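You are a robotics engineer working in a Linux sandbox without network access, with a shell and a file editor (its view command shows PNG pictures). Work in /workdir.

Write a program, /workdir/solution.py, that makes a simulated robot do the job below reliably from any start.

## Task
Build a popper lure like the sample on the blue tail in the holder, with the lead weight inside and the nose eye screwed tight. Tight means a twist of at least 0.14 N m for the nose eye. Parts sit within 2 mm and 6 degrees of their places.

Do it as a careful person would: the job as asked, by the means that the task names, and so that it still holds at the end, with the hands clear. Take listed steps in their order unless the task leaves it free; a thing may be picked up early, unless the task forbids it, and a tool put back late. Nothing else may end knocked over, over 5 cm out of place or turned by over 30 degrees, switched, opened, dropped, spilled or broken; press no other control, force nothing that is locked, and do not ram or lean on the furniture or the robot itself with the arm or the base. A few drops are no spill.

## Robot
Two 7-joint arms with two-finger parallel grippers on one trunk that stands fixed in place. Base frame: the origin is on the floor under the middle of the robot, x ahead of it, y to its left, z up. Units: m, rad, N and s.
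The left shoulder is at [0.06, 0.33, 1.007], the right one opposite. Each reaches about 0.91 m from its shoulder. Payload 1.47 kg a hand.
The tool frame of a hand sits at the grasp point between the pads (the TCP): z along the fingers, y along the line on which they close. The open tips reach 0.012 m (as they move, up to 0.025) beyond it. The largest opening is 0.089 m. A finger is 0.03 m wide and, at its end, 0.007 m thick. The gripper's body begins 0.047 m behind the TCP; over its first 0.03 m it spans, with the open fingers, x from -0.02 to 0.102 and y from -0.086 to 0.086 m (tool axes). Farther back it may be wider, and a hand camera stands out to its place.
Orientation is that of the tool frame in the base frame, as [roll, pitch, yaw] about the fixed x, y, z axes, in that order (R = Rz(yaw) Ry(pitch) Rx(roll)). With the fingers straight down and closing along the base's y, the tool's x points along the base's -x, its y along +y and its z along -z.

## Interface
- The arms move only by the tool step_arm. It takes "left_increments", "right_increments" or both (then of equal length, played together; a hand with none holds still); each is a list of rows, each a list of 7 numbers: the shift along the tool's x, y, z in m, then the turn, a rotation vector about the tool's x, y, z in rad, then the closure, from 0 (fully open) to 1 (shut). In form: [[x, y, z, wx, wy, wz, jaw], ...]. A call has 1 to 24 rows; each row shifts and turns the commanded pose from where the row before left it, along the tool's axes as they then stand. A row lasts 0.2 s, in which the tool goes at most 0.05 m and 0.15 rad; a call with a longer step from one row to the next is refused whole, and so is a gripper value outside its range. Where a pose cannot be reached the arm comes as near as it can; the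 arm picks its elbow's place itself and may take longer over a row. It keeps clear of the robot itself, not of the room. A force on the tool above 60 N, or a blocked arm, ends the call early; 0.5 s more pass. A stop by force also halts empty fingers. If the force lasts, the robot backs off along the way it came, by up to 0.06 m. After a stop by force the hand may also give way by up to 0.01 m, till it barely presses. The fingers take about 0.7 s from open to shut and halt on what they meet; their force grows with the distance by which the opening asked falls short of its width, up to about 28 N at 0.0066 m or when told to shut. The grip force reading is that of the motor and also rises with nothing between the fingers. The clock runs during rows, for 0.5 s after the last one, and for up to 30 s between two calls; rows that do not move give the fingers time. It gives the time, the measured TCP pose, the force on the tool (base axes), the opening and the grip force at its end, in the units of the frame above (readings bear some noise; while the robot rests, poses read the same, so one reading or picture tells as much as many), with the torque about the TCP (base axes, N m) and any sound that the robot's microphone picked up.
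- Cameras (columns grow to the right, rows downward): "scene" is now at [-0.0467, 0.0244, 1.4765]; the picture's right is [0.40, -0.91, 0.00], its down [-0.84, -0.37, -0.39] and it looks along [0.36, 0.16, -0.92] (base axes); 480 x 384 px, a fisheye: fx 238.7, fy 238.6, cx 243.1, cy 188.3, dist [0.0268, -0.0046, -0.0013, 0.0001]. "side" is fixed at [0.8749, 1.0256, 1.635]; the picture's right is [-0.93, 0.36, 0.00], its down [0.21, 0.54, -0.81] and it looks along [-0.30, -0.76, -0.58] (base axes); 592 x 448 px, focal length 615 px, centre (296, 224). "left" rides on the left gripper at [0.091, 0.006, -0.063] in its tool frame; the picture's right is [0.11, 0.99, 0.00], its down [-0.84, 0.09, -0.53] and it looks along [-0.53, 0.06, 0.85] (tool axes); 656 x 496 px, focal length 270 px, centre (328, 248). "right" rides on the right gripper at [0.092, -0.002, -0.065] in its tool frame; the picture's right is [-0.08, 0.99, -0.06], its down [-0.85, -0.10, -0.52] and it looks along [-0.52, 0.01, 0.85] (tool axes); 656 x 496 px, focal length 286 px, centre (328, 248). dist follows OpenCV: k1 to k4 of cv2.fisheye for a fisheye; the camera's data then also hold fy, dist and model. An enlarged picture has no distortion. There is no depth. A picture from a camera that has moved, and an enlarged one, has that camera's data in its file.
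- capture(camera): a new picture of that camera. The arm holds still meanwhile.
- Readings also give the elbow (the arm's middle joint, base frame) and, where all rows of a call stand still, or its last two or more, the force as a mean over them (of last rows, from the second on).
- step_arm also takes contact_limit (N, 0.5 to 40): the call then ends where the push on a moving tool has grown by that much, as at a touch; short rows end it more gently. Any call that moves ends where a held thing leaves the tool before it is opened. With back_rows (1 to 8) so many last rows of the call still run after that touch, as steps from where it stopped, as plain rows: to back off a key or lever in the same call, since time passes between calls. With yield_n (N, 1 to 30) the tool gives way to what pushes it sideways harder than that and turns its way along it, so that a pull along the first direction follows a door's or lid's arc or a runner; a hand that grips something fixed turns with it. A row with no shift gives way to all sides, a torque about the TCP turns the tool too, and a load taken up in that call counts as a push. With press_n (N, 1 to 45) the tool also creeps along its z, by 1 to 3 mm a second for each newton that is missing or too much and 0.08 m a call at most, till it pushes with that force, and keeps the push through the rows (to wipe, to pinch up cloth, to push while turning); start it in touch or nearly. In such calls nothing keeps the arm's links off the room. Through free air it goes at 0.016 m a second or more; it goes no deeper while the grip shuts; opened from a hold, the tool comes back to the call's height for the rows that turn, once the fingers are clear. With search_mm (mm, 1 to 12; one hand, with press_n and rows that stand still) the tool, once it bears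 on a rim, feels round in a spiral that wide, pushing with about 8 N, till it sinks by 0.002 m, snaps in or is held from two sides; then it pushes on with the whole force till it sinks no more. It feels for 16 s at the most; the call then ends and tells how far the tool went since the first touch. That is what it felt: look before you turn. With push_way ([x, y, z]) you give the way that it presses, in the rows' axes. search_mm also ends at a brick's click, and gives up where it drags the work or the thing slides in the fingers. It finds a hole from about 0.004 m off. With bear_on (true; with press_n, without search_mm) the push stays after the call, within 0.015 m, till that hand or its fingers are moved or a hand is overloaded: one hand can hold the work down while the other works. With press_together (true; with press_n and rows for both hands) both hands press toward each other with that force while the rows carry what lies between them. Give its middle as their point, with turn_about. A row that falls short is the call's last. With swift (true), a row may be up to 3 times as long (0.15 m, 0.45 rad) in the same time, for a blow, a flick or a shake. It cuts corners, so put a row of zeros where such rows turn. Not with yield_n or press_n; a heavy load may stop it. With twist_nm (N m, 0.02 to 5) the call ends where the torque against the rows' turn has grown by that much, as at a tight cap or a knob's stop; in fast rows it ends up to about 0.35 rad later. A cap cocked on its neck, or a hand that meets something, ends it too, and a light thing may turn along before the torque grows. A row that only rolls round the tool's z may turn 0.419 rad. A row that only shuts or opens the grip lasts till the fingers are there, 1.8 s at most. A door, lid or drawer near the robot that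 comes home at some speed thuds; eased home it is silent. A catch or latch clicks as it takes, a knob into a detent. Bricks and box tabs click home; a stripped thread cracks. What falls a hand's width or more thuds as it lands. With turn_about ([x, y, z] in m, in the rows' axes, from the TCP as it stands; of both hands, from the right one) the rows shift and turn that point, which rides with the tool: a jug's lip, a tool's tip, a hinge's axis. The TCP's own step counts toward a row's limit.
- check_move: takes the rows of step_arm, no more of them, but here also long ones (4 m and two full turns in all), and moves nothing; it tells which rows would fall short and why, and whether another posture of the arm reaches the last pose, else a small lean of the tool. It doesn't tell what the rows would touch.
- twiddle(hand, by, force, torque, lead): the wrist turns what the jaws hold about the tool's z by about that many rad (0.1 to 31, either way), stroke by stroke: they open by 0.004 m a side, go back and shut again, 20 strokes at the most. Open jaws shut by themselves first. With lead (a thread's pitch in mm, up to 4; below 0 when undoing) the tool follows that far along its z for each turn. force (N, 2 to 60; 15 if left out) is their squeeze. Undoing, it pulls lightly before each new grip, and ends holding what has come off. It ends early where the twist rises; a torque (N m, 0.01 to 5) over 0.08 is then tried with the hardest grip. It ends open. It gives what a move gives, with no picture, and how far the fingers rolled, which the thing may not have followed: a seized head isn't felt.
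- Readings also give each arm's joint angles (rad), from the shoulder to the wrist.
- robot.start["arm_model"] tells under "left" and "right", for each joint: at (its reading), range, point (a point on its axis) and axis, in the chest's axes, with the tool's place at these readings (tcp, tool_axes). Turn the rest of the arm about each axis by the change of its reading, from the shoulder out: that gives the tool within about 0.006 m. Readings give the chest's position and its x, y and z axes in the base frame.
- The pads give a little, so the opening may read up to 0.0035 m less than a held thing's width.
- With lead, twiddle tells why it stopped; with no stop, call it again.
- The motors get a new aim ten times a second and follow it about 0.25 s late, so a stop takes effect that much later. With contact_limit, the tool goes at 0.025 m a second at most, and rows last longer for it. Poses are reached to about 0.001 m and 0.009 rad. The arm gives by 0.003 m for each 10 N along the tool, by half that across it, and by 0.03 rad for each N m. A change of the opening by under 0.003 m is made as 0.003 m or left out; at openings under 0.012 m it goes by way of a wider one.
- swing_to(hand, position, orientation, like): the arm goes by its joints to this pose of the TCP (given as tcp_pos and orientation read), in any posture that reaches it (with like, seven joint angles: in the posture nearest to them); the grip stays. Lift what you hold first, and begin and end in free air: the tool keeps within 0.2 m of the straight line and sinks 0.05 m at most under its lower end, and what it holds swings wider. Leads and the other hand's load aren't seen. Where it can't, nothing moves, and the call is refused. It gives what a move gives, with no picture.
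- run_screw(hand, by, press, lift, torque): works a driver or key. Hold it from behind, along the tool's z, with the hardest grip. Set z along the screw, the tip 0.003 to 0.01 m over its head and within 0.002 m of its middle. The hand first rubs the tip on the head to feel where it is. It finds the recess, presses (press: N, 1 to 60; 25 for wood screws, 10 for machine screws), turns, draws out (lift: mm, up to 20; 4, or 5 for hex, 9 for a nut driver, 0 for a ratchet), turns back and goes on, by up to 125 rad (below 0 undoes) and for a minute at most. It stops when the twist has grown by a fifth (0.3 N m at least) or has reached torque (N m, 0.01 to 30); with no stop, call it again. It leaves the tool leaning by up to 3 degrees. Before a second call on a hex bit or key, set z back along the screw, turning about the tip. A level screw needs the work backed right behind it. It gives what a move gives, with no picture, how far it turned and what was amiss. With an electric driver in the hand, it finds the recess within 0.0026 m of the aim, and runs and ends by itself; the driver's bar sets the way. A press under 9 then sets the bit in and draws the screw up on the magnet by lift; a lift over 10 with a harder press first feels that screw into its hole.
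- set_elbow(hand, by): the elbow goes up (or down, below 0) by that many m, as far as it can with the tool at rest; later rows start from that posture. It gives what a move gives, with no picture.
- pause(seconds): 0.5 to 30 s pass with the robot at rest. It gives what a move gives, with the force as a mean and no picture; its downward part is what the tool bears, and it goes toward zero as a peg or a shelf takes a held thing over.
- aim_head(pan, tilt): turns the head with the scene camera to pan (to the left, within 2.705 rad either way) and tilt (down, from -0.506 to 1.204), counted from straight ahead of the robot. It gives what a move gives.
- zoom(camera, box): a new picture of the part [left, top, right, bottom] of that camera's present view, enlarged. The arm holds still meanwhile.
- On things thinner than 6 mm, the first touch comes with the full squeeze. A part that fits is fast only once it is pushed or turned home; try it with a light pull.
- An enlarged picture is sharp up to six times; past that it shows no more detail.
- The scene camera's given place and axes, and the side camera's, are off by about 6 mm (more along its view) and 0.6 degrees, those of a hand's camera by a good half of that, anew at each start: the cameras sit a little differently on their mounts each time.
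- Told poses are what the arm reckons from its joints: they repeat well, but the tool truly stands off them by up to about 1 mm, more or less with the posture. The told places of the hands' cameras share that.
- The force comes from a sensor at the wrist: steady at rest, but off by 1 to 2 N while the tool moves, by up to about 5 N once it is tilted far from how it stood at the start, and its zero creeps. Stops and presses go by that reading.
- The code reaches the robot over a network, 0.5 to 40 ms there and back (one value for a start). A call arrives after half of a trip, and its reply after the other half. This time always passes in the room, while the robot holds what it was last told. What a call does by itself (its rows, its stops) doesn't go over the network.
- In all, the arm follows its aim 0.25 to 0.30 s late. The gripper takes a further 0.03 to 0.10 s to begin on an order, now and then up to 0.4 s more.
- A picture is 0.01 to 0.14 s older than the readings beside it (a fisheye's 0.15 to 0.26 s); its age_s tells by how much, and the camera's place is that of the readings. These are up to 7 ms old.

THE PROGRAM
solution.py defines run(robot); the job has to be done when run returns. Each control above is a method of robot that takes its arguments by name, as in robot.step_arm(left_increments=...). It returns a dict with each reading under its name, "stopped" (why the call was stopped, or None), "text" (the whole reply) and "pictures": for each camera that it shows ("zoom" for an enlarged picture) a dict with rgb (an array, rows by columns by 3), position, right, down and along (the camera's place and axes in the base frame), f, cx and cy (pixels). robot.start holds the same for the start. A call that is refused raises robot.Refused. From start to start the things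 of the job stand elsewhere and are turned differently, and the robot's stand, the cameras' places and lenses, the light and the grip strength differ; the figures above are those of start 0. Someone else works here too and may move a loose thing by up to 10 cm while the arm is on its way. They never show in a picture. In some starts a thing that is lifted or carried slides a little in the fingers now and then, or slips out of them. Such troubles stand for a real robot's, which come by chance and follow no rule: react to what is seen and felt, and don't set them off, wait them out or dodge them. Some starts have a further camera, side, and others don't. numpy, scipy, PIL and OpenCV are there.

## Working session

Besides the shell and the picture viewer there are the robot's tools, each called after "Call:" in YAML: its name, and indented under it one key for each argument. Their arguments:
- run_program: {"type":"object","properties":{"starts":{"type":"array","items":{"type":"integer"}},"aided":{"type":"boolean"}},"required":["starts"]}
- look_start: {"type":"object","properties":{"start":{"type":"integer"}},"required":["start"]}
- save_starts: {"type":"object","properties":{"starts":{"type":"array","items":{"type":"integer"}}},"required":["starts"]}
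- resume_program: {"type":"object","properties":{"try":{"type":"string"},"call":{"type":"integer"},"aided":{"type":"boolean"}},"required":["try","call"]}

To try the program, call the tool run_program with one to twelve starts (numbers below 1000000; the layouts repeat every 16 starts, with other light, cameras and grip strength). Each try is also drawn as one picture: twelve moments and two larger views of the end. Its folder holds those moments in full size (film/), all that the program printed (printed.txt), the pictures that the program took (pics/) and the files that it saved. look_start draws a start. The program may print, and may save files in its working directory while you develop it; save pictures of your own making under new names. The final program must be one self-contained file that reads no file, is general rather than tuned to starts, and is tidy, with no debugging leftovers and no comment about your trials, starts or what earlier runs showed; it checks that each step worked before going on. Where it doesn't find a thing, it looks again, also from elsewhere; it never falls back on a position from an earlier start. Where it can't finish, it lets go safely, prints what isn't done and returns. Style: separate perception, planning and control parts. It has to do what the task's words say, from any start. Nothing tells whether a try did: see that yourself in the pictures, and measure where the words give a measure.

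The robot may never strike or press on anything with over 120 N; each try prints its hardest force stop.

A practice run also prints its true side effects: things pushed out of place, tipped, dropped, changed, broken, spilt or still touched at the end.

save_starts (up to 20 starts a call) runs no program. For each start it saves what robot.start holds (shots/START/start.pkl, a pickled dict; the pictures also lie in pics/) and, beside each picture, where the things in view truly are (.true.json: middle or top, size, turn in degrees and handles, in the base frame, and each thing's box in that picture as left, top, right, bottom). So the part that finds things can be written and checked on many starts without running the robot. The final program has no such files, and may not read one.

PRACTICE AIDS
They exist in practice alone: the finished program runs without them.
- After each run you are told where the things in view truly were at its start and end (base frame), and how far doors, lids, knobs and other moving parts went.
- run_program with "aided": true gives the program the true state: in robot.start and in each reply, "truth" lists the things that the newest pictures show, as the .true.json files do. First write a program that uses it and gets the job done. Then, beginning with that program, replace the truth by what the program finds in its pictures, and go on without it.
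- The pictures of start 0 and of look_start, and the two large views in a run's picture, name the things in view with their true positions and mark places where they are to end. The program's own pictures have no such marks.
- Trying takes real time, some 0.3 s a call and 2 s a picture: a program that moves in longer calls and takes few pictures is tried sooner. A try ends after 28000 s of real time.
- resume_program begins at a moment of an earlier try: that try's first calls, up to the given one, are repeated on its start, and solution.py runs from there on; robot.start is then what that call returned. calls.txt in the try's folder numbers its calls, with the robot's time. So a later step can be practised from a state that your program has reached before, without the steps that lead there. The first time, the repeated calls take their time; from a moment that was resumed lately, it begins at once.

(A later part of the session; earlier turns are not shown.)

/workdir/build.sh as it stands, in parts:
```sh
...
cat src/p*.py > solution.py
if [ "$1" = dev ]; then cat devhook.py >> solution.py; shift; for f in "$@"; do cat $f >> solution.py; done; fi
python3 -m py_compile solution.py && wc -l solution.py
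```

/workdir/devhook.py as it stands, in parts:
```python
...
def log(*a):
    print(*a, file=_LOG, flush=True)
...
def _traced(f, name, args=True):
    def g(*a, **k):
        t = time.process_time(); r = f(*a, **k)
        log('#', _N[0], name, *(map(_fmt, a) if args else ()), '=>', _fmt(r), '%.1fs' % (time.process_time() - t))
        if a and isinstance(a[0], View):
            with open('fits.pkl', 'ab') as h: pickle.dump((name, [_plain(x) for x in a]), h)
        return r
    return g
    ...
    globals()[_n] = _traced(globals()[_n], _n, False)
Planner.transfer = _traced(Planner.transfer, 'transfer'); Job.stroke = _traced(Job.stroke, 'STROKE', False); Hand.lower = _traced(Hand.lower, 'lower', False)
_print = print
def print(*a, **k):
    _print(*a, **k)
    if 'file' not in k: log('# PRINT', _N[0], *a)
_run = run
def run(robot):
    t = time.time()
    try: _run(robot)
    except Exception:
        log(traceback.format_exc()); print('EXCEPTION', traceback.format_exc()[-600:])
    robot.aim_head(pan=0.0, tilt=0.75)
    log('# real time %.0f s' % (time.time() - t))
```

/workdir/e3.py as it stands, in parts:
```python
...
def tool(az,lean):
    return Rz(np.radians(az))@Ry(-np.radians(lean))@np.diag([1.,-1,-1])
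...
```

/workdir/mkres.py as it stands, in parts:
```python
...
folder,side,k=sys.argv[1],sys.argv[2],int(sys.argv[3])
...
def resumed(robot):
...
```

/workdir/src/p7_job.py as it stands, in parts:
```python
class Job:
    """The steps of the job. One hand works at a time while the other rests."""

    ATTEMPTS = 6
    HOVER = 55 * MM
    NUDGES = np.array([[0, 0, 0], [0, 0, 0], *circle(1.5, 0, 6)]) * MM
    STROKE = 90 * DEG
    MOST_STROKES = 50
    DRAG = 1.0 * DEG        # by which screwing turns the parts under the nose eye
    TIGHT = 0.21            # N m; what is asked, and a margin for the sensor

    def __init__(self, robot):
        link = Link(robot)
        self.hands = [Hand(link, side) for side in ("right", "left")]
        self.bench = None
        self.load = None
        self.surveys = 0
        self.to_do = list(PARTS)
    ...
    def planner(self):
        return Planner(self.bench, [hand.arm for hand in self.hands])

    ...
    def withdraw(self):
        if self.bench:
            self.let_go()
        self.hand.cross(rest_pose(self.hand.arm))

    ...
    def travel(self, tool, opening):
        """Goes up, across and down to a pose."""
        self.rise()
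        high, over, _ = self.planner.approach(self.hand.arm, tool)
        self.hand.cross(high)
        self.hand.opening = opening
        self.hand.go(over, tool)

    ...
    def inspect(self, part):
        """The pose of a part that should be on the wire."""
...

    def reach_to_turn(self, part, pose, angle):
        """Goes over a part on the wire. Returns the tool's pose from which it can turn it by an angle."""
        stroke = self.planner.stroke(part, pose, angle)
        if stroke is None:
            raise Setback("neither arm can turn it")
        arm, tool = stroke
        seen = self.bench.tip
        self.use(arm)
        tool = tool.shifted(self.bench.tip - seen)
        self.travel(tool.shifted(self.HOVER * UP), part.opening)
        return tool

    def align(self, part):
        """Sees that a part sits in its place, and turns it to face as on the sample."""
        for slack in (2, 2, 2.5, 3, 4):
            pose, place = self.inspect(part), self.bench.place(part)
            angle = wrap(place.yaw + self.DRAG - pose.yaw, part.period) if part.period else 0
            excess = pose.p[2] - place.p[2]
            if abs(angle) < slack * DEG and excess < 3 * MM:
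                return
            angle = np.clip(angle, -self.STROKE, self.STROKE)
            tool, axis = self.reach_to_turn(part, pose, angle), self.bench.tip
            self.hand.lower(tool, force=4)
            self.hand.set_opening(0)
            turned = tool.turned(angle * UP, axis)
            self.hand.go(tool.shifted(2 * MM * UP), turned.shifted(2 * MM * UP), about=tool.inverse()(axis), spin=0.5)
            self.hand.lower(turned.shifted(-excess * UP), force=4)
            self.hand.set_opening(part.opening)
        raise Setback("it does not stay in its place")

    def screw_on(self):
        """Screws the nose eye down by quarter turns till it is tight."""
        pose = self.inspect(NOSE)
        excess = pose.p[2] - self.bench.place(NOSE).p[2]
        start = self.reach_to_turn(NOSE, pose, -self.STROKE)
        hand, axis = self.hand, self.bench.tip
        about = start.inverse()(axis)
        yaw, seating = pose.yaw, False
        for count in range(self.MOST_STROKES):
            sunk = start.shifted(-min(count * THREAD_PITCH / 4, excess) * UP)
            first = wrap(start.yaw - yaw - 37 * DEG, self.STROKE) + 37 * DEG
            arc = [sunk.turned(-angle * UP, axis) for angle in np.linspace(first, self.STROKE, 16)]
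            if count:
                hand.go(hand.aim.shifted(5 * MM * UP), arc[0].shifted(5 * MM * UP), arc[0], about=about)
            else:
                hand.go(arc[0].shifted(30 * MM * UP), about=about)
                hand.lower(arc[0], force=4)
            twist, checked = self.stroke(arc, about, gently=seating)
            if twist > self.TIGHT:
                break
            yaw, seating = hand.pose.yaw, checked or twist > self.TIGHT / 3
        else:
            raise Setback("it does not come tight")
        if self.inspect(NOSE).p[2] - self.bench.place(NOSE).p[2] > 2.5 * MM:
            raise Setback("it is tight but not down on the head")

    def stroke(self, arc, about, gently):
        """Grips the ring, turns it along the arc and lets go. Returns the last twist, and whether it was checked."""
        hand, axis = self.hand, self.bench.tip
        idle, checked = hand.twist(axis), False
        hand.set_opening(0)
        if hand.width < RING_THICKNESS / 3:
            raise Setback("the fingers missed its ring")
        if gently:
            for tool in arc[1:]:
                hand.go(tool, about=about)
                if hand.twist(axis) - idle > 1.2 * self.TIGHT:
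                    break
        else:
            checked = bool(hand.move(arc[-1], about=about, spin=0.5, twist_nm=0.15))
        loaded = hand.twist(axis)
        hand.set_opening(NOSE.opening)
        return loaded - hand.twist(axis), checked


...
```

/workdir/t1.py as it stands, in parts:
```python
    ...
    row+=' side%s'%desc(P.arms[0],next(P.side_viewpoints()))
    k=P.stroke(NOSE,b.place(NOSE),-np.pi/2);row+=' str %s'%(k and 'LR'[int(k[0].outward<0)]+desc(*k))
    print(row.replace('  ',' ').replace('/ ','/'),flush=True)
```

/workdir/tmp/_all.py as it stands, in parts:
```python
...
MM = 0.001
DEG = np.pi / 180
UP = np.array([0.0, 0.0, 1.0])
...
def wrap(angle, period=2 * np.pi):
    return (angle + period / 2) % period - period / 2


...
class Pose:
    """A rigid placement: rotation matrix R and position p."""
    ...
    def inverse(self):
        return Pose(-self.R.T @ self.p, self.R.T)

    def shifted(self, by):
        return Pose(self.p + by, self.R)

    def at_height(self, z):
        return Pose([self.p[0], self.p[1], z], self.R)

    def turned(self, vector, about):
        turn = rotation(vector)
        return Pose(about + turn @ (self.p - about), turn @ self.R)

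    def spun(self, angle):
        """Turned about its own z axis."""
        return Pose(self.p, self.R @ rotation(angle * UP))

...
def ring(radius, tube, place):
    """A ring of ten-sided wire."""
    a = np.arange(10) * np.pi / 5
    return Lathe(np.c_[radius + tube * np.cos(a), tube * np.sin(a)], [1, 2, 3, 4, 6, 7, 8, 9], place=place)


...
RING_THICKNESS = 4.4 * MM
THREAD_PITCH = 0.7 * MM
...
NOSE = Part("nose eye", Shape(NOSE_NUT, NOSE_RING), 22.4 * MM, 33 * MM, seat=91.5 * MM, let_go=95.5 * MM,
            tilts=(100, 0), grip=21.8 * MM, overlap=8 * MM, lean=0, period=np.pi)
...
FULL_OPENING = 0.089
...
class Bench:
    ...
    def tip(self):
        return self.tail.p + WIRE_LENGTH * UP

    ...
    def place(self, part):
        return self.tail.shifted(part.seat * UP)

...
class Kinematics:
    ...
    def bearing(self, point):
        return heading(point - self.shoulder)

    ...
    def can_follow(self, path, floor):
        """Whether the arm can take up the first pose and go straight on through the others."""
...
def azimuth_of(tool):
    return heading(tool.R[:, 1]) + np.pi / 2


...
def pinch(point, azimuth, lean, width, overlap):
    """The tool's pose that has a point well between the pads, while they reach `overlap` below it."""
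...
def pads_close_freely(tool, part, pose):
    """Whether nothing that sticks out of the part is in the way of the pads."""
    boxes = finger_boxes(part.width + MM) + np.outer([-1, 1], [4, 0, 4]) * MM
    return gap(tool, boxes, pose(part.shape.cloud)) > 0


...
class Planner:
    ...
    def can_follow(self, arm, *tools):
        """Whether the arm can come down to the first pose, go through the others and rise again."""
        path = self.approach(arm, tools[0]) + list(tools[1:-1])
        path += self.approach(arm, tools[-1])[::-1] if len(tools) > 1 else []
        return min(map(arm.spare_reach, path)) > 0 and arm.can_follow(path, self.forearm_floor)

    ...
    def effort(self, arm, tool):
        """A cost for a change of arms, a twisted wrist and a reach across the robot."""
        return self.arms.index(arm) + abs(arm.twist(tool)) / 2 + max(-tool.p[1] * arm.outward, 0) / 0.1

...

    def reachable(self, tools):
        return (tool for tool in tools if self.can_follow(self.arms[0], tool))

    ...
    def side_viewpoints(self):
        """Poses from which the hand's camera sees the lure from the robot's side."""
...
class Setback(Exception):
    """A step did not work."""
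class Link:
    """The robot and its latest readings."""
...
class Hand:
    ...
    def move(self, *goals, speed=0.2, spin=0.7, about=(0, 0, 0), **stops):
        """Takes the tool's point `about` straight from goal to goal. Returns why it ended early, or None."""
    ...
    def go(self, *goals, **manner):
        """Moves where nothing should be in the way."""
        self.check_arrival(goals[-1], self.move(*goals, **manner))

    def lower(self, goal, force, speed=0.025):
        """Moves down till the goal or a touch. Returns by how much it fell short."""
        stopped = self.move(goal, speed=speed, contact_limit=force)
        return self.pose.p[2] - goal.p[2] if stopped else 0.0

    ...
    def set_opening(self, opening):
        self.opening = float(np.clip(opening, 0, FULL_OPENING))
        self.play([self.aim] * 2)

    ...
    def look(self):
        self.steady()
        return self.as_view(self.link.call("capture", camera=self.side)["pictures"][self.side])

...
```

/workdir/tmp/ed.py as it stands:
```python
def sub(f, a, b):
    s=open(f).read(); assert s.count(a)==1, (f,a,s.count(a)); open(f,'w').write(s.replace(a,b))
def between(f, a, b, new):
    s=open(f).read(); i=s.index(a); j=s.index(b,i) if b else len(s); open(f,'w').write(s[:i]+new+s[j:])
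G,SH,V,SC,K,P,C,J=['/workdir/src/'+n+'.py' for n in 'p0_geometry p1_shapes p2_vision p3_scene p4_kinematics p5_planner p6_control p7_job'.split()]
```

```bash
cd /workdir && cat mkres.py x6.py; grep -il "crack\|sound" runs/023*/log.txt; grep -n "find_threaded.*nose" runs/023_start148/log.txt runs/023_start150/log.txt| cut -c1-60; f=runs/023_start148/log.txt; a=$(grep -n "find_threaded.*nose" $f | head -1 | cut -d: -f1); sed -n "$((a-22)),$((a+40))p" $f | grep -v "^   J" | sed 's/step_ //; s/  */ /g' | cut -c1-170
```

```text
"""mkres.py RUNFOLDER side n_threaded -> xr.py : job state for resume tests"""
from dv import *
import re
folder,side,k=sys.argv[1],sys.argv[2],int(sys.argv[3])
mounts={}
with open(folder+'/views.pkl','rb') as f:
    while True:
        try:n,s,pic,m,po,w=pickle.load(f)
        except EOFError: break
        mounts[s]=(m['p'].tolist(),m['R'].tolist())
L=open(folder+'/log.txt').read()
tips=[[float(x)/1e3 for x in t.split()] for t in re.findall(r'solve_mount.*\), \[(.*?)\]\]',L)]
yaw=float(re.search(r'find_threaded.*?yaw(\S+)',L).group(1))
sm=re.search(r'find_sample.*=> P\(\[(.*?)\] yaw(\S+)',L)
open('xr.py','w').write(f'''
def resumed(robot):
    robot.start['pictures'] = {{s: robot.capture(camera=s)['pictures'][s] for s in ('left', 'right')}}
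    job = Job(robot)
    for h, t in zip(job.hands, {tips}):
        h.mount = Pose(*{mounts}[h.side]); h.wire_tip = np.array(t); h.opening = h.width
    if job.hand.side != '{side}': job.hands.reverse()
    job.bench = Bench(Pose().spun({yaw} * DEG)); job.bench.note_tip(job.hand.wire_tip)
    job.bench.sample = Pose(np.array({[float(x) for x in sm.group(1).split()]}) / 1e3, tilted({sm.group(2)} * DEG, np.pi / 2))
    job.bench.threaded = list(PARTS[:{k}])
    return job
''')
def _run(robot):
    job = resumed(robot)
    call = Link.call
    def c(self, control, **kw):
        r = call(self, control, **kw)
        if control == 'step_arm':
            t = r.get('truth', [])
            log('   TRUTH', [(x['name'][:6], x['yaw'], x.get('tilt')) for x in t if x['name'][:4] in ('red ', 'nose', 'silv', 'whit', 'blue') and 'tub' not in x['name']])
        return r
    Link.call = c
    job.screw_on()
runs/023_start148/log.txt:643:# 292 find_threaded v292 nose 
runs/023_start148/log.txt:925:# 420 find_threaded v420 nose 
runs/023_start150/log.txt:533:# 268 find_threaded v268 nose 
runs/023_start150/log.txt:1400:# 676 find_threaded v676 nose
runs/023_start150/log.txt:2603:# 1252 find_threaded v1252 no
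runs/023_start150/log.txt:3778:# 1814 find_threaded v1814 no
runs/023_start150/log.txt:4686:# 2249 find_threaded v2249 no
281 pause F [-1.8, -4.5, -0.4] [0.2, -0.2, 0.4]
282 zoom {'camera': 'left', 'box': [257, 288, 450, 435]}
# 282 find_held v282 nose eye P([598.5 -63.4 986.9] yaw86.0 tilt0.1) [ -69.5 -997.6 -0.9] => [0.604, P([598.9 -63.2 987.3] yaw83.3 tilt1.9)] 0.6s
283 zoom {'camera': 'left', 'box': [296, 348, 405, 431]}
# 283 find_tip v283 [619.8 -64.9 968.8] => [0.231, [620.9 -66.4 968.8]] 0.0s
284 t378.9 l 3 rows [-9.7 3.3 19.8 41.7 -9.7 39.6] -> p [ 596.3 -65.2 1005.6] F [-2.0, -4.5, -0.3] T [-0.18, -0.02, 0.72] w22.4 g 27.9 
285 t380.8 l 7 rows [-16.2 0.5 -2.7 0. 0. 0. ] {'contact_limit': 3} -> p [596.3 -64.8 989.7] F [-1.8, -4.6, -0.2] T [-0.19, -0.03, 0.73] w22.4 g 27.9 
# 285 lower => 0.000 0.0s
286 t382.0 l 2 rows [0. 0. 0. 0. 0. 0.] -> p [596.3 -64.8 989.7] F [-1.9, -4.5, -0.1] T [-0.19, 0.0, 0.72] w34.0 g 0.0 
287 t383.1 l 3 rows [112.4 -3.8 18.8 0. 0. 0. ] -> p [ 596.3 -65.6 1102.9] F [-1.9, -4.6, -0.7] T [-0.2, -0.09, 0.71] w34.0 g 0.0 
288 t385.4 l 9 rows [ 0. 0. 0. -13.7 -1125.5 -32.5] -> p [ 596.1 -64.8 1103.5] F [-1.3, -0.5, -0.1] T [0.02, -0.2, 0.06] w34.0 g 0.0 
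289 t386.6 l 3 rows [-93.6 1.1 -21.7 11.8 0. -16.8] -> p [ 507.3 -63.9 1067.7] F [-1.3, -0.7, -0.1] T [0.05, -0.19, 0.08] w34.0 g 0.0 
290 t388.7 l 8 rows [-124.9 0. 48.4 0. 645.8 0. ] -> p [507.5 -66. 932.7] F [-2.1, -2.6, -0.2] T [0.05, -0.17, 0.39] w88.8 g 0.1 
291 pause F [-1.8, -2.7, -0.2] [0.1, -0.1, 0.4]
292 zoom {'camera': 'left', 'box': [254, 12, 442, 154]}
# 292 find_threaded v292 nose eye P([619.8 -64.9 960.3] yaw-93.9 tilt0.0) => [0.712, P([620.6 -65.1 964.3] yaw-93.8 tilt0.3)] 0.3s
293 t391.2 l 3 rows [109.9 0. -35.7 0. 0. 0. ] -> p [ 507. -64.9 1047.4] F [-1.7, -2.5, 0.0] T [0.06, -0.14, 0.39] w88.8 g 0.0 
294 t392.7 l 5 rows [ 16.5 0. -10.7 0. -645.8 0. ] -> p [ 507.4 -65.4 1067.5] F [-1.3, -0.7, -0.1] T [0.05, -0.22, 0.07] w88.8 g 0.1 
295 t394.0 l 3 rows [ 89.2 6.8 62.5 98.2 0. -140.2] -> p [ 616.9 -65.1 1067.1] F [-1.0, -0.6, -0.6] T [0.05, -0.19, 0.05] w88.8 g 0.0 
296 t395.3 l 1 rows [-4. 0. 5.7 0. 17.4 0. ] -> p [ 616.8 -65.9 1060.3] F [-1.0, -0.7, -0.1] T [0.05, -0.17, 0.05] w34.8 g 0.0 
297 t396.2 l 2 rows [ -14.7 -0.7 20.3 -139.2 0.1 191.6] -> p [ 616. -64.9 1036. ] F [-1.4, -0.8, -0.2] T [0.06, -0.21, 0.1] w34.4 g 0.0 
298 t397.9 l 6 rows [-17.6 0. 24.2 0. 0. 0. ] {'contact_limit': 4} -> p [ 616.6 -64.9 1005.9] F [-1.4, -0.5, -0.1] T [0.03, -0.21, 0.07] w34.4 g 0.1 
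# 298 lower => 0.000 0.0s
299 t399.1 l 2 rows [0. 0. 0. 0. 0. 0.] -> p [ 616.6 -64.8 1005.6] F [-1.5, -0.5, -0.1] T [0.03, -0.2, 0.07] w22.4 g 27.6 
300 t402.4 l 14 rows [ 0.2 -4.2 0.2 -784.1 0. 1079.2] {'twist_nm': 0.15} -> p [ 619.4 -61.9 1005.6] F [-1.4, -0.1, -0.5] T [-0.05, -0.14, 0.11] w22.4 g 27.7 
301 t403.6 l 2 rows [0. 0. 0. 0. 0. 0.] -> p [ 619.4 -61.9 1005.6] F [-1.3, -0.1, -0.6] T [-0.07, -0.17, 0.11] w34.8 g 0.0 
# 301 STROKE => [0.000, False] 0.0s
302 t406.9 l 14 rows [ 0.1 4.8 0.3 923. 0. -1270.5] -> p [ 616.5 -66.2 1005.7] F [-1.2, -1.1, 0.0] T [0.09, -0.18, 0.08] w34.8 g 0.1 
303 t408.2 l 2 rows [0. 0. 0. 0. 0. 0.] -> p [ 616.7 -65.7 1005.8] F [-1.2, -0.9, 0.4] T [0.08, -0.21, 0.07] w4.4 g 26.2 
304 t412.2 l 16 rows [ 0.2 -4.8 0.1 -923.1 -0.1 1270.5] {'twist_nm': 0.15} -> p [ 619.3 -61.5 1005.6] F [-1.5, 0.1, -0.6] T [-0.08, -0.16, 0.12] w4.4 g 25.5 
305 t413.3 l 2 rows [0. 0. 0. 0. 0. 0.] -> p [ 619.3 -61.4 1005.6] F [-1.3, 0.0, -0.5] T [-0.05, -0.18, 0.11] w34.0 g 0.1 
# 305 STROKE => [0.011, False] 0.0s
306 t416.6 l 14 rows [ 0.1 4.8 0.3 923.1 0. -1270.6] -> p [ 616. -65.6 1005.6] F [-1.4, -0.9, 0.1] T [0.08, -0.18, 0.08] w34.0 g 0.1 
307 t418.0 l 2 rows [0. 0. 0. 0. 0. 0.] -> p [ 617. -65.3 1005.6] F [-1.2, -0.9, -0.1] T [0.09, -0.19, 0.08] w22.4 g 28.1 
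308 t421.7 l 16 rows [ 0.2 -4.9 0.2 -923.1 0. 1270.6] {'twist_nm': 0.15} -> p [ 619.7 -62. 1005.7] F [-1.6, -0.2, -0.3] T [-0.03, -0.15, 0.13] w22.4 g 28.1 
309 t422.9 l 2 rows [0. 0. 0. 0. 0. 0.] -> p [ 619.7 -62.1 1005.7] F [-1.2, -0.2, -0.3] T [-0.02, -0.16, 0.1] w34.8 g 0.0 
# 309 STROKE => [0.031, False] 0.0s
310 t426.2 l 14 rows [ 0.1 4.8 0.3 923.1 0. -1270.6] -> p [ 616.4 -65.4 1005.1] F [-1.2, -0.8, -0.1] T [0.07, -0.18, 0.07] w34.8 g 0.0 
```

```bash
cd /workdir && cat > tmp/e2.py <<'E'
from ed import *
between(P,"    def stroke(self","    def reachable",'''    def stroke(self, part, pose, angle, spacing):
        """An arm and a tool pose from which it can turn a part on the wire by an angle, or None.

        The tool may stand turned against the part by any multiple of `spacing`.
        """
        point = np.append(self.bench.tip[:2], pose.p[2] + part.grip)
        stances = list(product(pose.yaw + np.arange(0, 2 * np.pi, spacing), (36, 42, 30, 48)))
        for arm in self.arms:
            easiest = arm.bearing(point) - angle / 2
            for azimuth, lean in sorted(stances, key=lambda s: abs(wrap(s[0] - easiest)) / DEG + 2 * abs(s[1] - 36)):
                tools = [pinch(point, azimuth + turn, lean * DEG, part.width, part.overlap)
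                         for turn in np.linspace(0, angle, 5)]
                if pads_close_freely(tools[0], part, Pose(point - part.grip * UP).spun(pose.yaw)):
                    if self.can_follow(arm, *tools):
                        return arm, tools[0]
        return None

''')
sub(J,"def reach_to_turn(self, part, pose, angle):","def reach_to_turn(self, part, pose, angle, spacing=15 * DEG):")
sub(J,"self.planner.stroke(part, pose, angle)","self.planner.stroke(part, pose, angle, spacing)")
sub(J,"    TIGHT = 0.21 ","    SNUG = 0.08             # N m\n    TIGHT = 0.21 ")
between(J,"    def screw_on","def run(",'''    def screw_on(self):
        """Screws the nose eye down till it is tight, and sees that it sits on the head."""
        twist = 0
        for _ in range(self.ATTEMPTS):
            pose = self.inspect(NOSE)
            if twist < self.TIGHT:
                twist = self.run_down(pose) if twist < self.SNUG else self.tighten(pose)
            elif pose.p[2] < self.bench.place(NOSE).p[2] + 2 * MM:
                return
            else:
                raise Setback("it is tight but not down on the head")
        raise Setback("it does not come tight")

    def run_down(self, pose):
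        """Turns the nose eye by quarter turns till it resists. Returns the twist that it took."""
        excess, yaw = pose.p[2] - self.bench.place(NOSE).p[2], pose.yaw
        start = self.reach_to_turn(NOSE, pose, -self.STROKE)
        hand, axis = self.hand, self.bench.tip
        about = start.inverse()(axis)
        for count in range(self.MOST_STROKES):
            sunk = start.shifted(-min(count * THREAD_PITCH / 4, excess) * UP)
            lead = (start.yaw - yaw + 8 * DEG) % self.STROKE - 8 * DEG
            first, last = (sunk.turned(-angle * UP, axis) for angle in (lead, self.STROKE))
            if count:
                hand.go(hand.aim.shifted(5 * MM * UP), first.shifted(5 * MM * UP), first, about=about)
            else:
                hand.go(first.shifted(30 * MM * UP), about=about)
                hand.lower(first, force=4)
            width = self.grip_ring()
            if hand.move(last, about=about, spin=0.5, twist_nm=2 * self.SNUG):
                hand.go(hand.aim.turned(-4 * DEG * UP, axis), about=about)      # a stop takes the strain off
            slid, twist = hand.width < width - 3 * MM, self.release_ring()
            if slid or twist > self.SNUG:
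                return max(twist, self.SNUG)
            yaw = hand.pose.yaw
        raise Setback("it turns without end")

    def tighten(self, pose):
        """Turns the nose eye bit by bit, with the pads flat on its ring. Returns the twist that it took."""
        start = self.reach_to_turn(NOSE, pose, -self.STROKE / 2, spacing=np.pi)
        hand, axis = self.hand, self.bench.tip
        hand.lower(start, force=4)
        idle = hand.twist(axis)
        self.grip_ring()
        for angle in np.linspace(0, -self.STROKE / 2, 10)[1:]:
            hand.go(start.turned(angle * UP, axis), about=start.inverse()(axis))
            if hand.twist(axis) - idle > 1.2 * self.TIGHT:
                break
        return self.release_ring()

    def grip_ring(self):
        self.hand.set_opening(0)
        if self.hand.width < RING_THICKNESS / 3:
            raise Setback("the fingers missed its ring")
        return self.hand.width

    def release_ring(self):
        """Opens the fingers. Returns the twist that this takes off the tool."""
        strained = self.hand.twist(self.bench.tip)
        self.hand.set_opening(NOSE.opening)
        return strained - self.hand.twist(self.bench.tip)


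''')
sub('devhook.py',"Job.stroke = _traced(Job.stroke, 'STROKE', False)","Job.release_ring = _traced(Job.release_ring, 'STROKE', False)")
sub('devhook.py',"    robot.aim_head(pan=0.0, tilt=0.75)\n","""    try:
        job = _JOBS[-1]
        if job.bench: job.travel(next(job.planner.side_viewpoints()), FULL_OPENING); job.hand.look()
    except Exception: log(traceback.format_exc())
    robot.aim_head(pan=0.0, tilt=0.75)
""")
sub('devhook.py',"_run = run\n","""_JOBS, _init = [], Job.__init__
def _noted(self, robot):
    _init(self, robot); _JOBS.append(self)
Job.__init__ = _noted
_run = run
""")
sub('t1.py',"-np.pi/2)","-np.pi/2,15*DEG)")
sub('t1.py',"    print(row","    row+=' flat '+''.join((lambda k:'LR'[int(k[0].outward<0)] if k else '-')(P.stroke(NOSE,b.place(NOSE).spun(a*DEG),-np.pi/4,np.pi)) for a in range(0,180,10))\n    print(row")
E
PYTHONPATH=tmp python3 tmp/e2.py;  OMP_NUM_THREADS=1 timeout 300 python3 t1.py | sed 's/|.*side/side/'; OMP_NUM_THREADS=1 timeout 400 python3 mock.py 0 4
cat > x6.py <<'E'
def _run(robot):
    job = resumed(robot)
    call = Link.call
    def c(self, control, **kw):
        r = call(self, control, **kw)
        t = r.get('truth', [])
        log('   TRUTH', [(x['name'][:6], x['yaw'], x.get('tilt')) for x in t if x['name'][:4] in ('red ', 'nose', 'silv', 'whit', 'blue') and 'tub' not in x['name']])
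        return r
    Link.call = c
    job.screw_on()
    job.withdraw()
E
python3 mkres.py runs/023_start148 left 5 && ./build.sh dev xr.py x6.py
```

```text
 0 cal8 tab4 side 21/72 str L 49/36 flat ---LLLLLLLLLLLLLRR
 1 cal7 tab4 side -35/72 str R 45/36 flat R---LLLLLLLRRRRRRR
 2 cal8 tab4 side 34/72 str L 46/36 flat R---LLLLLLLLLRRRRR
 3 cal8 tab4 side -40/72 str R 42/36 flat RRLLLLLLLLRRRRRRRR
 4 cal7 tab3 side 41/72 str L 47/36 flat RRRLLLLLLLLLLLRRRR
 5 cal8 tab3 side 29/72 str L 46/36 flat RLLLLLLLLLLLLLLLLR
 6 cal8 tab4 side 30/72 str L 44/36 flat RRLLLLLLLLLLLLLLRR
 7 cal7 tab4 side 28/72 str L 39/36 flat RR-LLLLLLLLLLLLLRR
 8 cal8 tab4 side 26/72 str L 38/36 flat R--LLLLLLLLLLLLLRR
 9 cal7 tab4 side 43/72 str L 50/36 flat ----LLLLLLLLLLLR--
10 cal8 tab3 side 39/72 str R 38/36 flat RR----LLLLLRRRRRRR
11 cal7 tab4 side -34/72 str R 42/36 flat R----LLLLLLLRRRRRR
12 cal8 tab4 side 31/72 str L 43/36 flat RR-LLLLLLLLLLLLRRR
13 cal8 tab4 side 28/72 str L 39/36 flat ------LLLLLLLRRRRR
14 cal8 tab4 side 30/72 str L 37/36 flat RRLLLLLLLLLLLLLLLR
15 cal8 tab4 side 24/72 str L 40/36 flat ---LLLLLLLLLLLLRRR
The lure is built and its nose eye is tight.
0 396 calls 646 s; cpu 10 (-0.44, 40) (0.123, 15, 'right') [1.0, 1.0]
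The lure is built and its nose eye is tight.
4 360 calls 618 s; cpu 7 (-0.464, 179) (0.058, 342, 'left') [1.0, 0.0]
1658 solution.py
```

Call:
resume_program:
  try: "023_start148"
  call: 289
  aided: true

```text
start 148: the program ran to its end; ended at 691 s after 153 calls; force stops 0; side effects: none; picture: runs/024_start148/film.png
truly, at the start (base frame, m): lead weight middle [0.526, 0.161, 0.806], turned 103.0 degrees; white lure body middle [0.637, -0.129, 0.819], turned 49.0 degrees; silver hook collar middle [0.574, 0.039, 0.8], turned 10.0 degrees; red lure head middle [0.514, -0.177, 0.82], turned -52.0 degrees; nose eye middle [0.584, 0.092, 0.801], turned -167.0 degrees; blue lure tail middle [0.62, -0.065, 0.884], turned -93.0 degrees
truly, at the end (base frame, m): lead weight middle [0.62, -0.065, 0.868], turned 99.0 degrees; white lure body middle [0.62, -0.065, 0.892], turned -72.0 degrees; silver hook collar middle [0.619, -0.07, 0.918], turned -95.0 degrees; red lure head middle [0.62, -0.064, 0.946], turned 85.0 degrees; nose eye middle [0.62, -0.065, 0.977], turned 19.0 degrees; blue lure tail middle [0.62, -0.065, 0.884], turned -96.0 degrees; lure sample middle [0.724, -0.056, 0.821], turned -90.0 degrees; tackle drawer middle [0.64, 0.056, 0.677], slid to 0.0284 (shut 0.0, open 0.32); blue tub lid middle [0.852, 0.064, 0.853], turned -75.0 degrees; white rinse tub middle [0.852, 0.064, 0.826], turned -75.0 degrees; measuring jug middle [0.911, -0.17, 0.869], turned 130.0 degrees
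truly, parts that move: tackle drawer slides from 0 (shut) to 320 (open) mm: 28.4 at the start, 28.4 to 28.4 on the way, 28.4 at the end; tool drawer slides from 0 (shut) to 320 (open) mm: 50.1 at the start, 50.1 to 50.1 on the way, 50.1 at the end
```

```bash
cd /workdir && cat > tmp/e2.py <<'E'
from ed import *
between(P,"    def stroke(self","    def reachable",'''    def stroke(self, part, pose, angle, flat):
        """An arm and a tool pose from which it can turn a part on the wire by an angle, or None.

        With `flat`, the pads face the part's flat sides, or lead them by as little as the reach allows.
        """
        point, options = np.append(self.bench.tip[:2], pose.p[2] + part.grip), []
        for arm, lead, lean in product(self.arms, range(0, 360, 10), (36, 42, 30, 48)):
            tools = [pinch(point, pose.yaw - lead * DEG + turn, lean * DEG, part.width, part.overlap)
                     for turn in np.linspace(0, angle, 5)]
            cost = self.effort(arm, tools[2]) + abs(lean - 36) / 60 + flat * (lead % 180)
            options.append((cost, arm, tools))
        upright = Pose(point - part.grip * UP).spun(pose.yaw)
        return next(((arm, tools[0]) for _, arm, tools in sorted(options, key=itemgetter(0))
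                     if pads_close_freely(tools[0], part, upright) and self.can_follow(arm, *tools)), None)

''')
sub(J,"def reach_to_turn(self, part, pose, angle, spacing=15 * DEG):","def reach_to_turn(self, part, pose, angle, flat=False):")
sub(J,"self.planner.stroke(part, pose, angle, spacing)","self.planner.stroke(part, pose, angle, flat)")
between(J,"        start = self.reach_to_turn(NOSE, pose, -self.STROKE / 2","    def grip_ring",'''        start = self.reach_to_turn(NOSE, pose, -self.STROKE / 3, flat=True)
        hand, axis = self.hand, self.bench.tip
        hand.lower(start, force=4)
        idle = hand.twist(axis)
        self.grip_ring()
        for angle in np.linspace(0, -self.STROKE / 3, 8)[1:]:
            if hand.twist(axis) - idle > 1.2 * self.TIGHT:
                break
            hand.go(start.turned(angle * UP, axis), about=start.inverse()(axis))
        return self.release_ring()

''')
sub('t1.py',"-np.pi/2,15*DEG)","-np.pi/2,False)")
sub('t1.py',"(lambda k:'LR'[int(k[0].outward<0)] if k else '-')(P.stroke(NOSE,b.place(NOSE).spun(a*DEG),-np.pi/4,np.pi))","(lambda k:'LR'[int(k[0].outward<0)]+str(round((b.tail.yaw-azimuth_of(k[1]))/DEG+a)%180//10) if k else '-')(P.stroke(NOSE,b.place(NOSE).spun(a*DEG),-np.pi/6,True))")
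E
PYTHONPATH=tmp python3 tmp/e2.py;  OMP_NUM_THREADS=1 timeout 400 python3 t1.py | sed 's/|.*side/side/'; grep "TRUTH\|STROKE" runs/024_start148/log.txt | grep -A1 STROKE | grep -v "^--" | paste - - | sed 's/0.0s//; s/TRUTH//; s/[(),]//g; s/  */ /g' | awk 'NR%4==1 || NR>21'
```

```text
 0 cal8 tab4 side 21/72 str L 49/36 flat R1R2L0L0L0L0L0L0L0L0L0L0L0L0L0L0R0R0
 1 cal7 tab4 side -35/72 str R 40/36 flat R0R1L0L0L0L0L0L0L0R0R0R0R0R0R0R0R0R0
 2 cal8 tab4 side 34/72 str L 41/36 flat R0R1L0L0L0L0L0L0L0L0L0L0L0R0R0R0R0R0
 3 cal8 tab4 side -40/72 str R 47/36 flat R0R0L0L0L0L0L0L0L0L0R0R0R0R0R0R0R0R0
 4 cal7 tab3 side 41/72 str L 42/36 flat R0L0L0L0L0L0L0L0L0L0L0L0L0R0R0R0R0R0
 5 cal8 tab3 side 29/72 str L 41/36 flat L0L0L0L0L0L0L0L0L0L0L0L0L0L0L0L0L0L0
 6 cal8 tab4 side 30/72 str L 49/36 flat L0L0L0L0L0L0L0L0L0L0L0L0L0L0L0L0R0R0
 7 cal7 tab4 side 28/72 str L 44/36 flat R0L0L0L0L0L0L0L0L0L0L0L0L0L0L0L0R0R0
 8 cal8 tab4 side 26/72 str L 43/36 flat R0L0L0L0L0L0L0L0L0L0L0L0L0L0L0L0R0R0
 9 cal7 tab4 side 43/72 str L 40/36 flat R2R3L0L0L0L0L0L0L0L0L0L0L0L0L0R0R0R1
10 cal8 tab3 side 39/72 str R 48/36 flat R0R0R1R2L0L0L0L0L0L0R0R0R0R0R0R0R0R0
11 cal7 tab4 side -34/72 str R 47/36 flat R0R1R2L0L0L0L0L0L0L0R0R0R0R0R0R0R0R0
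12 cal8 tab4 side 31/72 str L 48/36 flat R0R0L0L0L0L0L0L0L0L0L0L0L0L0L0R0R0R0
13 cal8 tab4 side 28/72 str L 44/36 flat R1R2R3R4L0L0L0L0L0L0L0L0L0R0R0R0R0R0
14 cal8 tab4 side 30/72 str L 42/36 flat R0L0L0L0L0L0L0L0L0L0L0L0L0L0L0L0L0R0
15 cal8 tab4 side 24/72 str L 45/36 flat R1R2L0L0L0L0L0L0L0L0L0L0L0L0L0R0R0R0
# 14 STROKE => 0.021 	 ['white ' -72.0 0 'silver' -95.0 0 'red lu' 84.0 0 'nose e' 11.0 0 'blue l' -96.0 0]
# 30 STROKE => 0.011 	 ['white ' -72.0 0 'silver' -95.0 0 'red lu' 84.0 0 'nose e' 11.0 0 'blue l' -96.0 0]
# 46 STROKE => 0.019 	 ['white ' -72.0 0 'silver' -95.0 0 'red lu' 85.0 0 'nose e' 11.0 0 'blue l' -96.0 0]
# 62 STROKE => 0.006 	 ['white ' -72.0 0 'silver' -95.0 0 'red lu' 85.0 0 'nose e' 11.0 0 'blue l' -96.0 0]
# 78 STROKE => 0.029 	 ['white ' -72.0 0 'silver' -95.0 0 'red lu' 85.0 0 'nose e' 11.0 0 'blue l' -96.0 0]
# 94 STROKE => 0.027 	 ['white ' -72.0 0 'silver' -95.0 0 'red lu' 85.0 0 'nose e' 11.0 0 'blue l' -96.0 0]
# 98 STROKE => 0.009 	 ['white ' -72.0 0 'silver' -95.0 0 'red lu' 85.0 0 'nose e' -79.0 0 'blue l' -96.0 0]
# 102 STROKE => 0.036 	 ['white ' -72.0 0 'silver' -95.0 0 'red lu' 85.0 0 'nose e' -169.0 0 'blue l' -96.0 0]
# 106 STROKE => 0.040 	 ['white ' -73.0 0 'silver' -95.0 0 'red lu' 85.0 0 'nose e' 101.0 0 'blue l' -96.0 0]
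# 111 STROKE => 0.171 	 ['white ' -72.0 0 'silver' -95.0 0 'red lu' 85.0 0 'nose e' 48.0 0 'blue l' -96.0 0]
# 135 STROKE => 0.301 	 ['white ' -72.0 0 'silver' -95.0 0 'red lu' 85.0 0 'nose e' 19.0 0 'blue l' -96.0 0]
```

```bash
cd /workdir && for s in 144 145 146 147 148 149 151 152 157; do f=runs/023_start$s/log.txt; echo "== $s" $(grep -v "^   J" $f | grep -B2 STROKE | grep -v "^--" | paste - - - | tail -3 | sed 's/^[^\t]* w\([0-9.]*\) g[^\t]*\t[^\t]*\t.*=> \(.*\) 0.0s/w\1 \2/'); done; grep -v "^   J" runs/024_start148/log.txt | sed -n '/^107 /,/^112 /p;/^125 /,/^136 /p' | sed 's/step_ //; s/[(),]//g; s/  */ /g; s/rows.*->//' | cut -c1-130
```

```text
== 144 w4.4 [-0.000, False] w22.5 [0.100, False] w4.8 [0.272, False]
== 145 w4.3 [0.011, True] w22.3 [0.125, False] w4.8 [0.292, False]
== 146 w22.4 [-0.017, True] w22.4 [0.139, False] w4.9 [0.242, False]
== 147 w4.5 [0.000, False] w22.4 [0.141, False] w4.8 [0.251, False]
== 148 w4.4 [0.041, False] w22.4 [0.050, True] w22.4 [0.271, False]
== 149 w22.4 [0.000, True] w21.3 [-0.000, False] w5.2 [0.291, True]
== 151 w4.3 [0.018, False] w22.3 [0.023, True] w22.3 [0.241, False]
== 152 w22.6 [-0.010, True] w22.6 [0.131, False] w4.8 [0.242, False]
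== 157 w4.4 [0.001, False] w22.4 [0.021, True] w4.7 [0.341, False]
107 t630.4 l 14  p [ 616.8 -65.2 1001.3] F [-1.1 -0.7 0.1] T [0.06 -0.14 0.06] w34.0 g 0.0 
 TRUTH ['white ' -73.0 0 'silver' -95.0 0 'red lu' 85.0 0 'nose e' 101.0 0 'blue l' -96.0 0]
108 t631.6 l 2  p [ 616.8 -65.1 1001.4] F [-1.0 -0.7 0.2] T [0.07 -0.13 0.07] w22.4 g 28.1 
 TRUTH ['white ' -72.0 0 'silver' -95.0 0 'red lu' 85.0 0 'nose e' 102.0 0 'blue l' -96.0 0]
109 t636.4 l 16  p [ 617.2 -63.6 1001.5] F [-1.1 -0.3 0.1] T [-0.03 -0.17 0.12] w22.4 g 28.7 stopped in row 10 left hand: the torq
 TRUTH ['white ' -73.0 0 'silver' -96.0 0 'red lu' 84.0 0 'nose e' 49.0 0 'blue l' -97.0 0]
110 t637.1 l 1  p [ 617.3 -63.3 1001.5] F [-1.1 -0.7 0.0] T [-0.02 -0.15 0.28] w22.4 g 27.7 
 TRUTH ['white ' -75.0 0 'silver' -98.0 0 'red lu' 83.0 0 'nose e' 46.0 0 'blue l' -98.0 0]
111 t638.2 l 2  p [ 617.4 -63.2 1001.5] F [-1.2 -0.4 -0.1] T [0.02 -0.17 0.11] w34.8 g 0.0 
 TRUTH ['white ' -72.0 0 'silver' -95.0 0 'red lu' 85.0 0 'nose e' 48.0 0 'blue l' -96.0 0]
# 111 STROKE => 0.171 0.0s
112 t639.2 l 2  p [ 617.4 -63.2 1043.6] F [-1.2 -0.3 0.0] T [-0.01 -0.17 0.1] w34.8 g 0.1 
125 t657.7 r 1  p [ 617.9 -67. 1057.2] F [-0.2 -0.2 0.5] T [0.01 0.0 0.0] w34.4 g 0.1 
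 TRUTH ['white ' -72.0 0 'silver' -95.0 0 'red lu' 85.0 0 'nose e' 48.0 0 'blue l' -96.0 0]
126 t660.4 r 11  p [ 618.1 -67.1 1001.9] F [-0.2 -0.4 0.3] T [0.04 -0.01 0.01] w34.4 g 0.0 
 TRUTH ['white ' -72.0 0 'silver' -95.0 0 'red lu' 85.0 0 'nose e' 48.0 0 'blue l' -96.0 0]
# 126 lower => 0.000 0.0s
127 t661.8 r 2  p [ 617.9 -66.9 1001.7] F [-0.2 -0.1 0.4] T [0.0 -0.02 0.0] w4.4 g 25.9 
 TRUTH ['white ' -73.0 0 'silver' -95.0 0 'red lu' 85.0 0 'nose e' 48.0 0 'blue l' -96.0 0]
128 t662.7 r 1  p [ 617.9 -66.6 1001.7] F [0.1 -0.7 0.2] T [0.02 -0.02 0.22] w4.4 g 26.0 
 TRUTH ['white ' -75.0 0 'silver' -98.0 0 'red lu' 83.0 0 'nose e' 44.0 0 'blue l' -98.0 0]
129 t663.4 r 1  p [ 617.7 -66. 1001.7] F [-0.5 -0.5 0.4] T [-0.04 -0.03 0.21] w4.4 g 26.8 
 TRUTH ['white ' -75.0 0 'silver' -98.0 0 'red lu' 82.0 0 'nose e' 39.0 0 'blue l' -98.0 0]
130 t664.2 r 1  p [ 617.4 -66.4 1001.7] F [-0.2 -1.0 0.3] T [-0.03 -0.04 0.24] w4.8 g 26.2 
 TRUTH ['white ' -76.0 0 'silver' -99.0 0 'red lu' 82.0 0 'nose e' 34.0 0 'blue l' -99.0 0]
131 t664.9 r 1  p [ 617.2 -65.2 1001.8] F [1.0 -0.2 0.4] T [0.06 -0.15 0.19] w4.8 g 25.6 
 TRUTH ['white ' -76.0 0 'silver' -98.0 0 'red lu' 82.0 0 'nose e' 29.0 0 'blue l' -99.0 0]
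132 t665.6 r 1  p [ 617.1 -65.4 1001.8] F [-0.5 -0.5 0.3] T [0.03 -0.05 0.22] w4.8 g 26.1 
 TRUTH ['white ' -76.0 0 'silver' -98.0 0 'red lu' 82.0 0 'nose e' 25.0 0 'blue l' -99.0 0]
133 t667.2 r 1  p [ 616.9 -65.3 1001.8] F [-0.7 -1.2 0.3] T [-0.14 0.3 0.25] w4.8 g 26.1 
 TRUTH ['white ' -76.0 0 'silver' -99.0 0 'red lu' 82.0 0 'nose e' 20.0 0 'blue l' -99.0 0]
134 t667.9 r 1  p [ 617.3 -64.2 1001.8] F [0.8 -0.5 -0.3] T [0.03 -0.08 0.31] w4.8 g 26.4 
 TRUTH ['white ' -76.0 0 'silver' -99.0 0 'red lu' 81.0 0 'nose e' 15.0 0 'blue l' -100.0 0]
135 t669.8 r 2  p [ 616.5 -64.9 1001.9] F [-0.2 -0.2 0.3] T [0.03 0.0 0.01] w34.0 g 0.1 
 TRUTH ['white ' -72.0 0 'silver' -95.0 0 'red lu' 85.0 0 'nose e' 19.0 0 'blue l' -96.0 0]
# 135 STROKE => 0.301 0.0s
136 t670.9 r 2  p [ 616.4 -64.5 1044.1] F [0.1 -0.5 0.5] T [0.06 0.03 0.03] w34.0 g 0.0 
```

```bash
cd /workdir && cat > tmp/e2.py <<'E'
from ed import *
between(J,"    def release_ring","def run(",'''    def release_ring(self):
        """Eases back, lest the lure spring, and opens. Returns the twist that this takes off the tool."""
        hand, axis = self.hand, self.bench.tip
        strained = hand.twist(axis)
        hand.turn(3 * DEG, axis)
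        hand.set_opening(NOSE.opening)
        return strained - hand.twist(axis)


''')
sub(J,"hand.go(hand.aim.turned(-4 * DEG * UP, axis), about=about) ","hand.turn(-4 * DEG, axis) ")
between(J,"        for angle in np.linspace(0, -self.STROKE / 3","        return self.release_ring()",'''        for _ in range(8):
            if hand.twist(axis) - idle < 1.2 * self.TIGHT:
                hand.turn(-self.STROKE / 24, axis)
''')
sub(C,"    def lower(",'''    def turn(self, angle, axis):
        """Turns the tool about the vertical through a point."""
        self.go(self.aim.turned(angle * UP, axis), about=self.aim.inverse()(axis), spin=0.5)

    def lower(''')
between(J,"            turned = tool.turned(angle * UP, axis)","            self.hand.set_opening(part.opening)",'''            self.hand.go(tool.shifted(2 * MM * UP))
            self.hand.turn(angle, self.bench.tip)
            self.hand.lower(self.hand.aim.at_height(tool.p[2] - excess), force=4)
''')
sub(J,"tool, axis = self.reach_to_turn(part, pose, angle), self.bench.tip","tool = self.reach_to_turn(part, pose, angle)")
E
PYTHONPATH=tmp python3 tmp/e2.py; for s in 144 149 157; do f=runs/023_start$s/log.txt; a=$(grep -n "did not get hold" $f | head -1 | cut -d: -f1); sed -n "$((a-10)),$((a))p" $f | grep -v "^   J" | sed 's/step_ //; s/  */ /g' | cut -c1-170; grep "transfer.*weight" $f | cut -c1-100; done
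```

```text
94 pause F [0.4, 0.3, 0.2] [-0.1, 0.2, 0.3]
95 zoom {'camera': 'left', 'box': [261, 263, 381, 354]}
# 95 find_resting v95 lead weight P([561.7 247.9 801.7] yaw0.0 tilt0.0) 0.008 => [0.662, P([561.7 246.7 801.7] yaw0.0 tilt0.0)] 0.1s
96 t100.5 l 1 rows [0.7 0.8 0.5 0. 0. 0. ] -> p [559.3 249.1 892.9] F [0.3, 0.3, 0.1] T [-0.06, 0.06, -0.04] w26.0 g 0.1 
97 t103.3 l 11 rows [-33.9 0. 43.3 0. 0. 0. ] {'contact_limit': 4} -> p [559.9 249.7 838. ] F [0.4, 0.3, 0.2] T [-0.05, 0.08, -0.04] w26.0 g 0.0 
# 97 lower => 0.000 0.0s
98 t104.4 l 2 rows [0. 0. 0. 0. 0. 0.] -> p [559. 249.3 838.2] F [0.6, 0.2, 0.2] T [-0.02, 0.1, -0.04] w0.0 g 22.9 
# PRINT 98 Setback with the lead weight: the fingers did not get hold of it.
# 89 transfer  lead weight => T(L P([559.  250.5 837.3] yaw-45.0 tilt142.0) -> P([681.5 129.  907.3]
# 130 transfer  lead weight => T(L P([593.5 312.2 837.3] yaw30.0 tilt142.0) -> P([680.6 125.4 907.3]
94 pause F [-0.1, 0.0, 0.8] [0.0, 0.2, 0.1]
95 zoom {'camera': 'left', 'box': [258, 285, 378, 376]}
# 95 find_resting v95 lead weight P([516.6 33.4 790.4] yaw0.0 tilt0.0) 0.008 => [0.646, P([515.7 33. 790.4] yaw0.0 tilt0.0)] 0.1s
96 t99.5 l 1 rows [-0.7 0.4 -0.5 0. 0. 0. ] -> p [512.6 33.2 880.7] F [-0.1, -0.1, 0.8] T [0.01, 0.06, 0.01] w25.5 g 0.1 
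97 t102.3 l 11 rows [-33.8 0. 43.3 0. 0. 0. ] {'contact_limit': 4} -> p [512.2 32.8 825.9] F [-0.1, -0.1, 0.9] T [0.01, 0.08, 0.01] w25.5 g 0.1 
# 97 lower => 0.000 0.0s
98 t103.4 l 2 rows [0. 0. 0. 0. 0. 0.] -> p [512.2 32.8 825.9] F [0.0, 0.0, 0.9] T [0.0, 0.09, 0.0] w0.0 g 22.8 
# PRINT 98 Setback with the lead weight: the fingers did not get hold of it.
# 89 transfer  lead weight => T(L P([512.8  33.4 826. ] yaw-0.0 tilt142.0) -> P([617.6  81.7 896. ] 
# 113 transfer  lead weight => T(L P([554.5 -34.7 826. ] yaw-75.0 tilt142.0) -> P([619.1  85.1 896. 
93 pause F [0.1, 0.0, 0.1] [-0.5, 0.3, 0.2]
94 zoom {'camera': 'right', 'box': [263, 292, 376, 377]}
# 94 find_resting v94 lead weight P([686.7 -42.8 804.6] yaw0.0 tilt0.0) 0.008 => [0.677, P([687.8 -41.1 804.6] yaw0.0 tilt0.0)] 0.1s
95 t98.0 r 1 rows [1.6 0.1 1.3 0. 0. 0. ] -> p [685.7 -44.2 895.4] F [-0.6, 0.1, 0.3] T [-0.04, -0.07, -0.06] w26.0 g 0.1 
96 t100.7 r 11 rows [-33.9 0. 43.3 0. 0. 0. ] {'contact_limit': 4} -> p [686.5 -44.9 840.3] F [-0.6, 0.0, 0.1] T [-0.01, -0.07, -0.05] w26.0 g 0.0 
# 96 lower => 0.000 0.0s
97 t101.8 r 2 rows [0. 0. 0. 0. 0. 0.] -> p [685.6 -44.1 840.5] F [-0.6, 0.0, 0.0] T [-0.01, -0.07, -0.05] w0.0 g 22.5 
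# PRINT 97 Setback with the lead weight: the fingers did not get hold of it.
# 87 transfer  lead weight => T(R P([684.8 -46.  839.8] yaw60.0 tilt142.0) -> P([730.1  16.9 909.8] 
# 112 transfer  lead weight => T(R P([760.5 -59.  839.1] yaw75.0 tilt130.0) -> P([730.2  14.  909.1]
```

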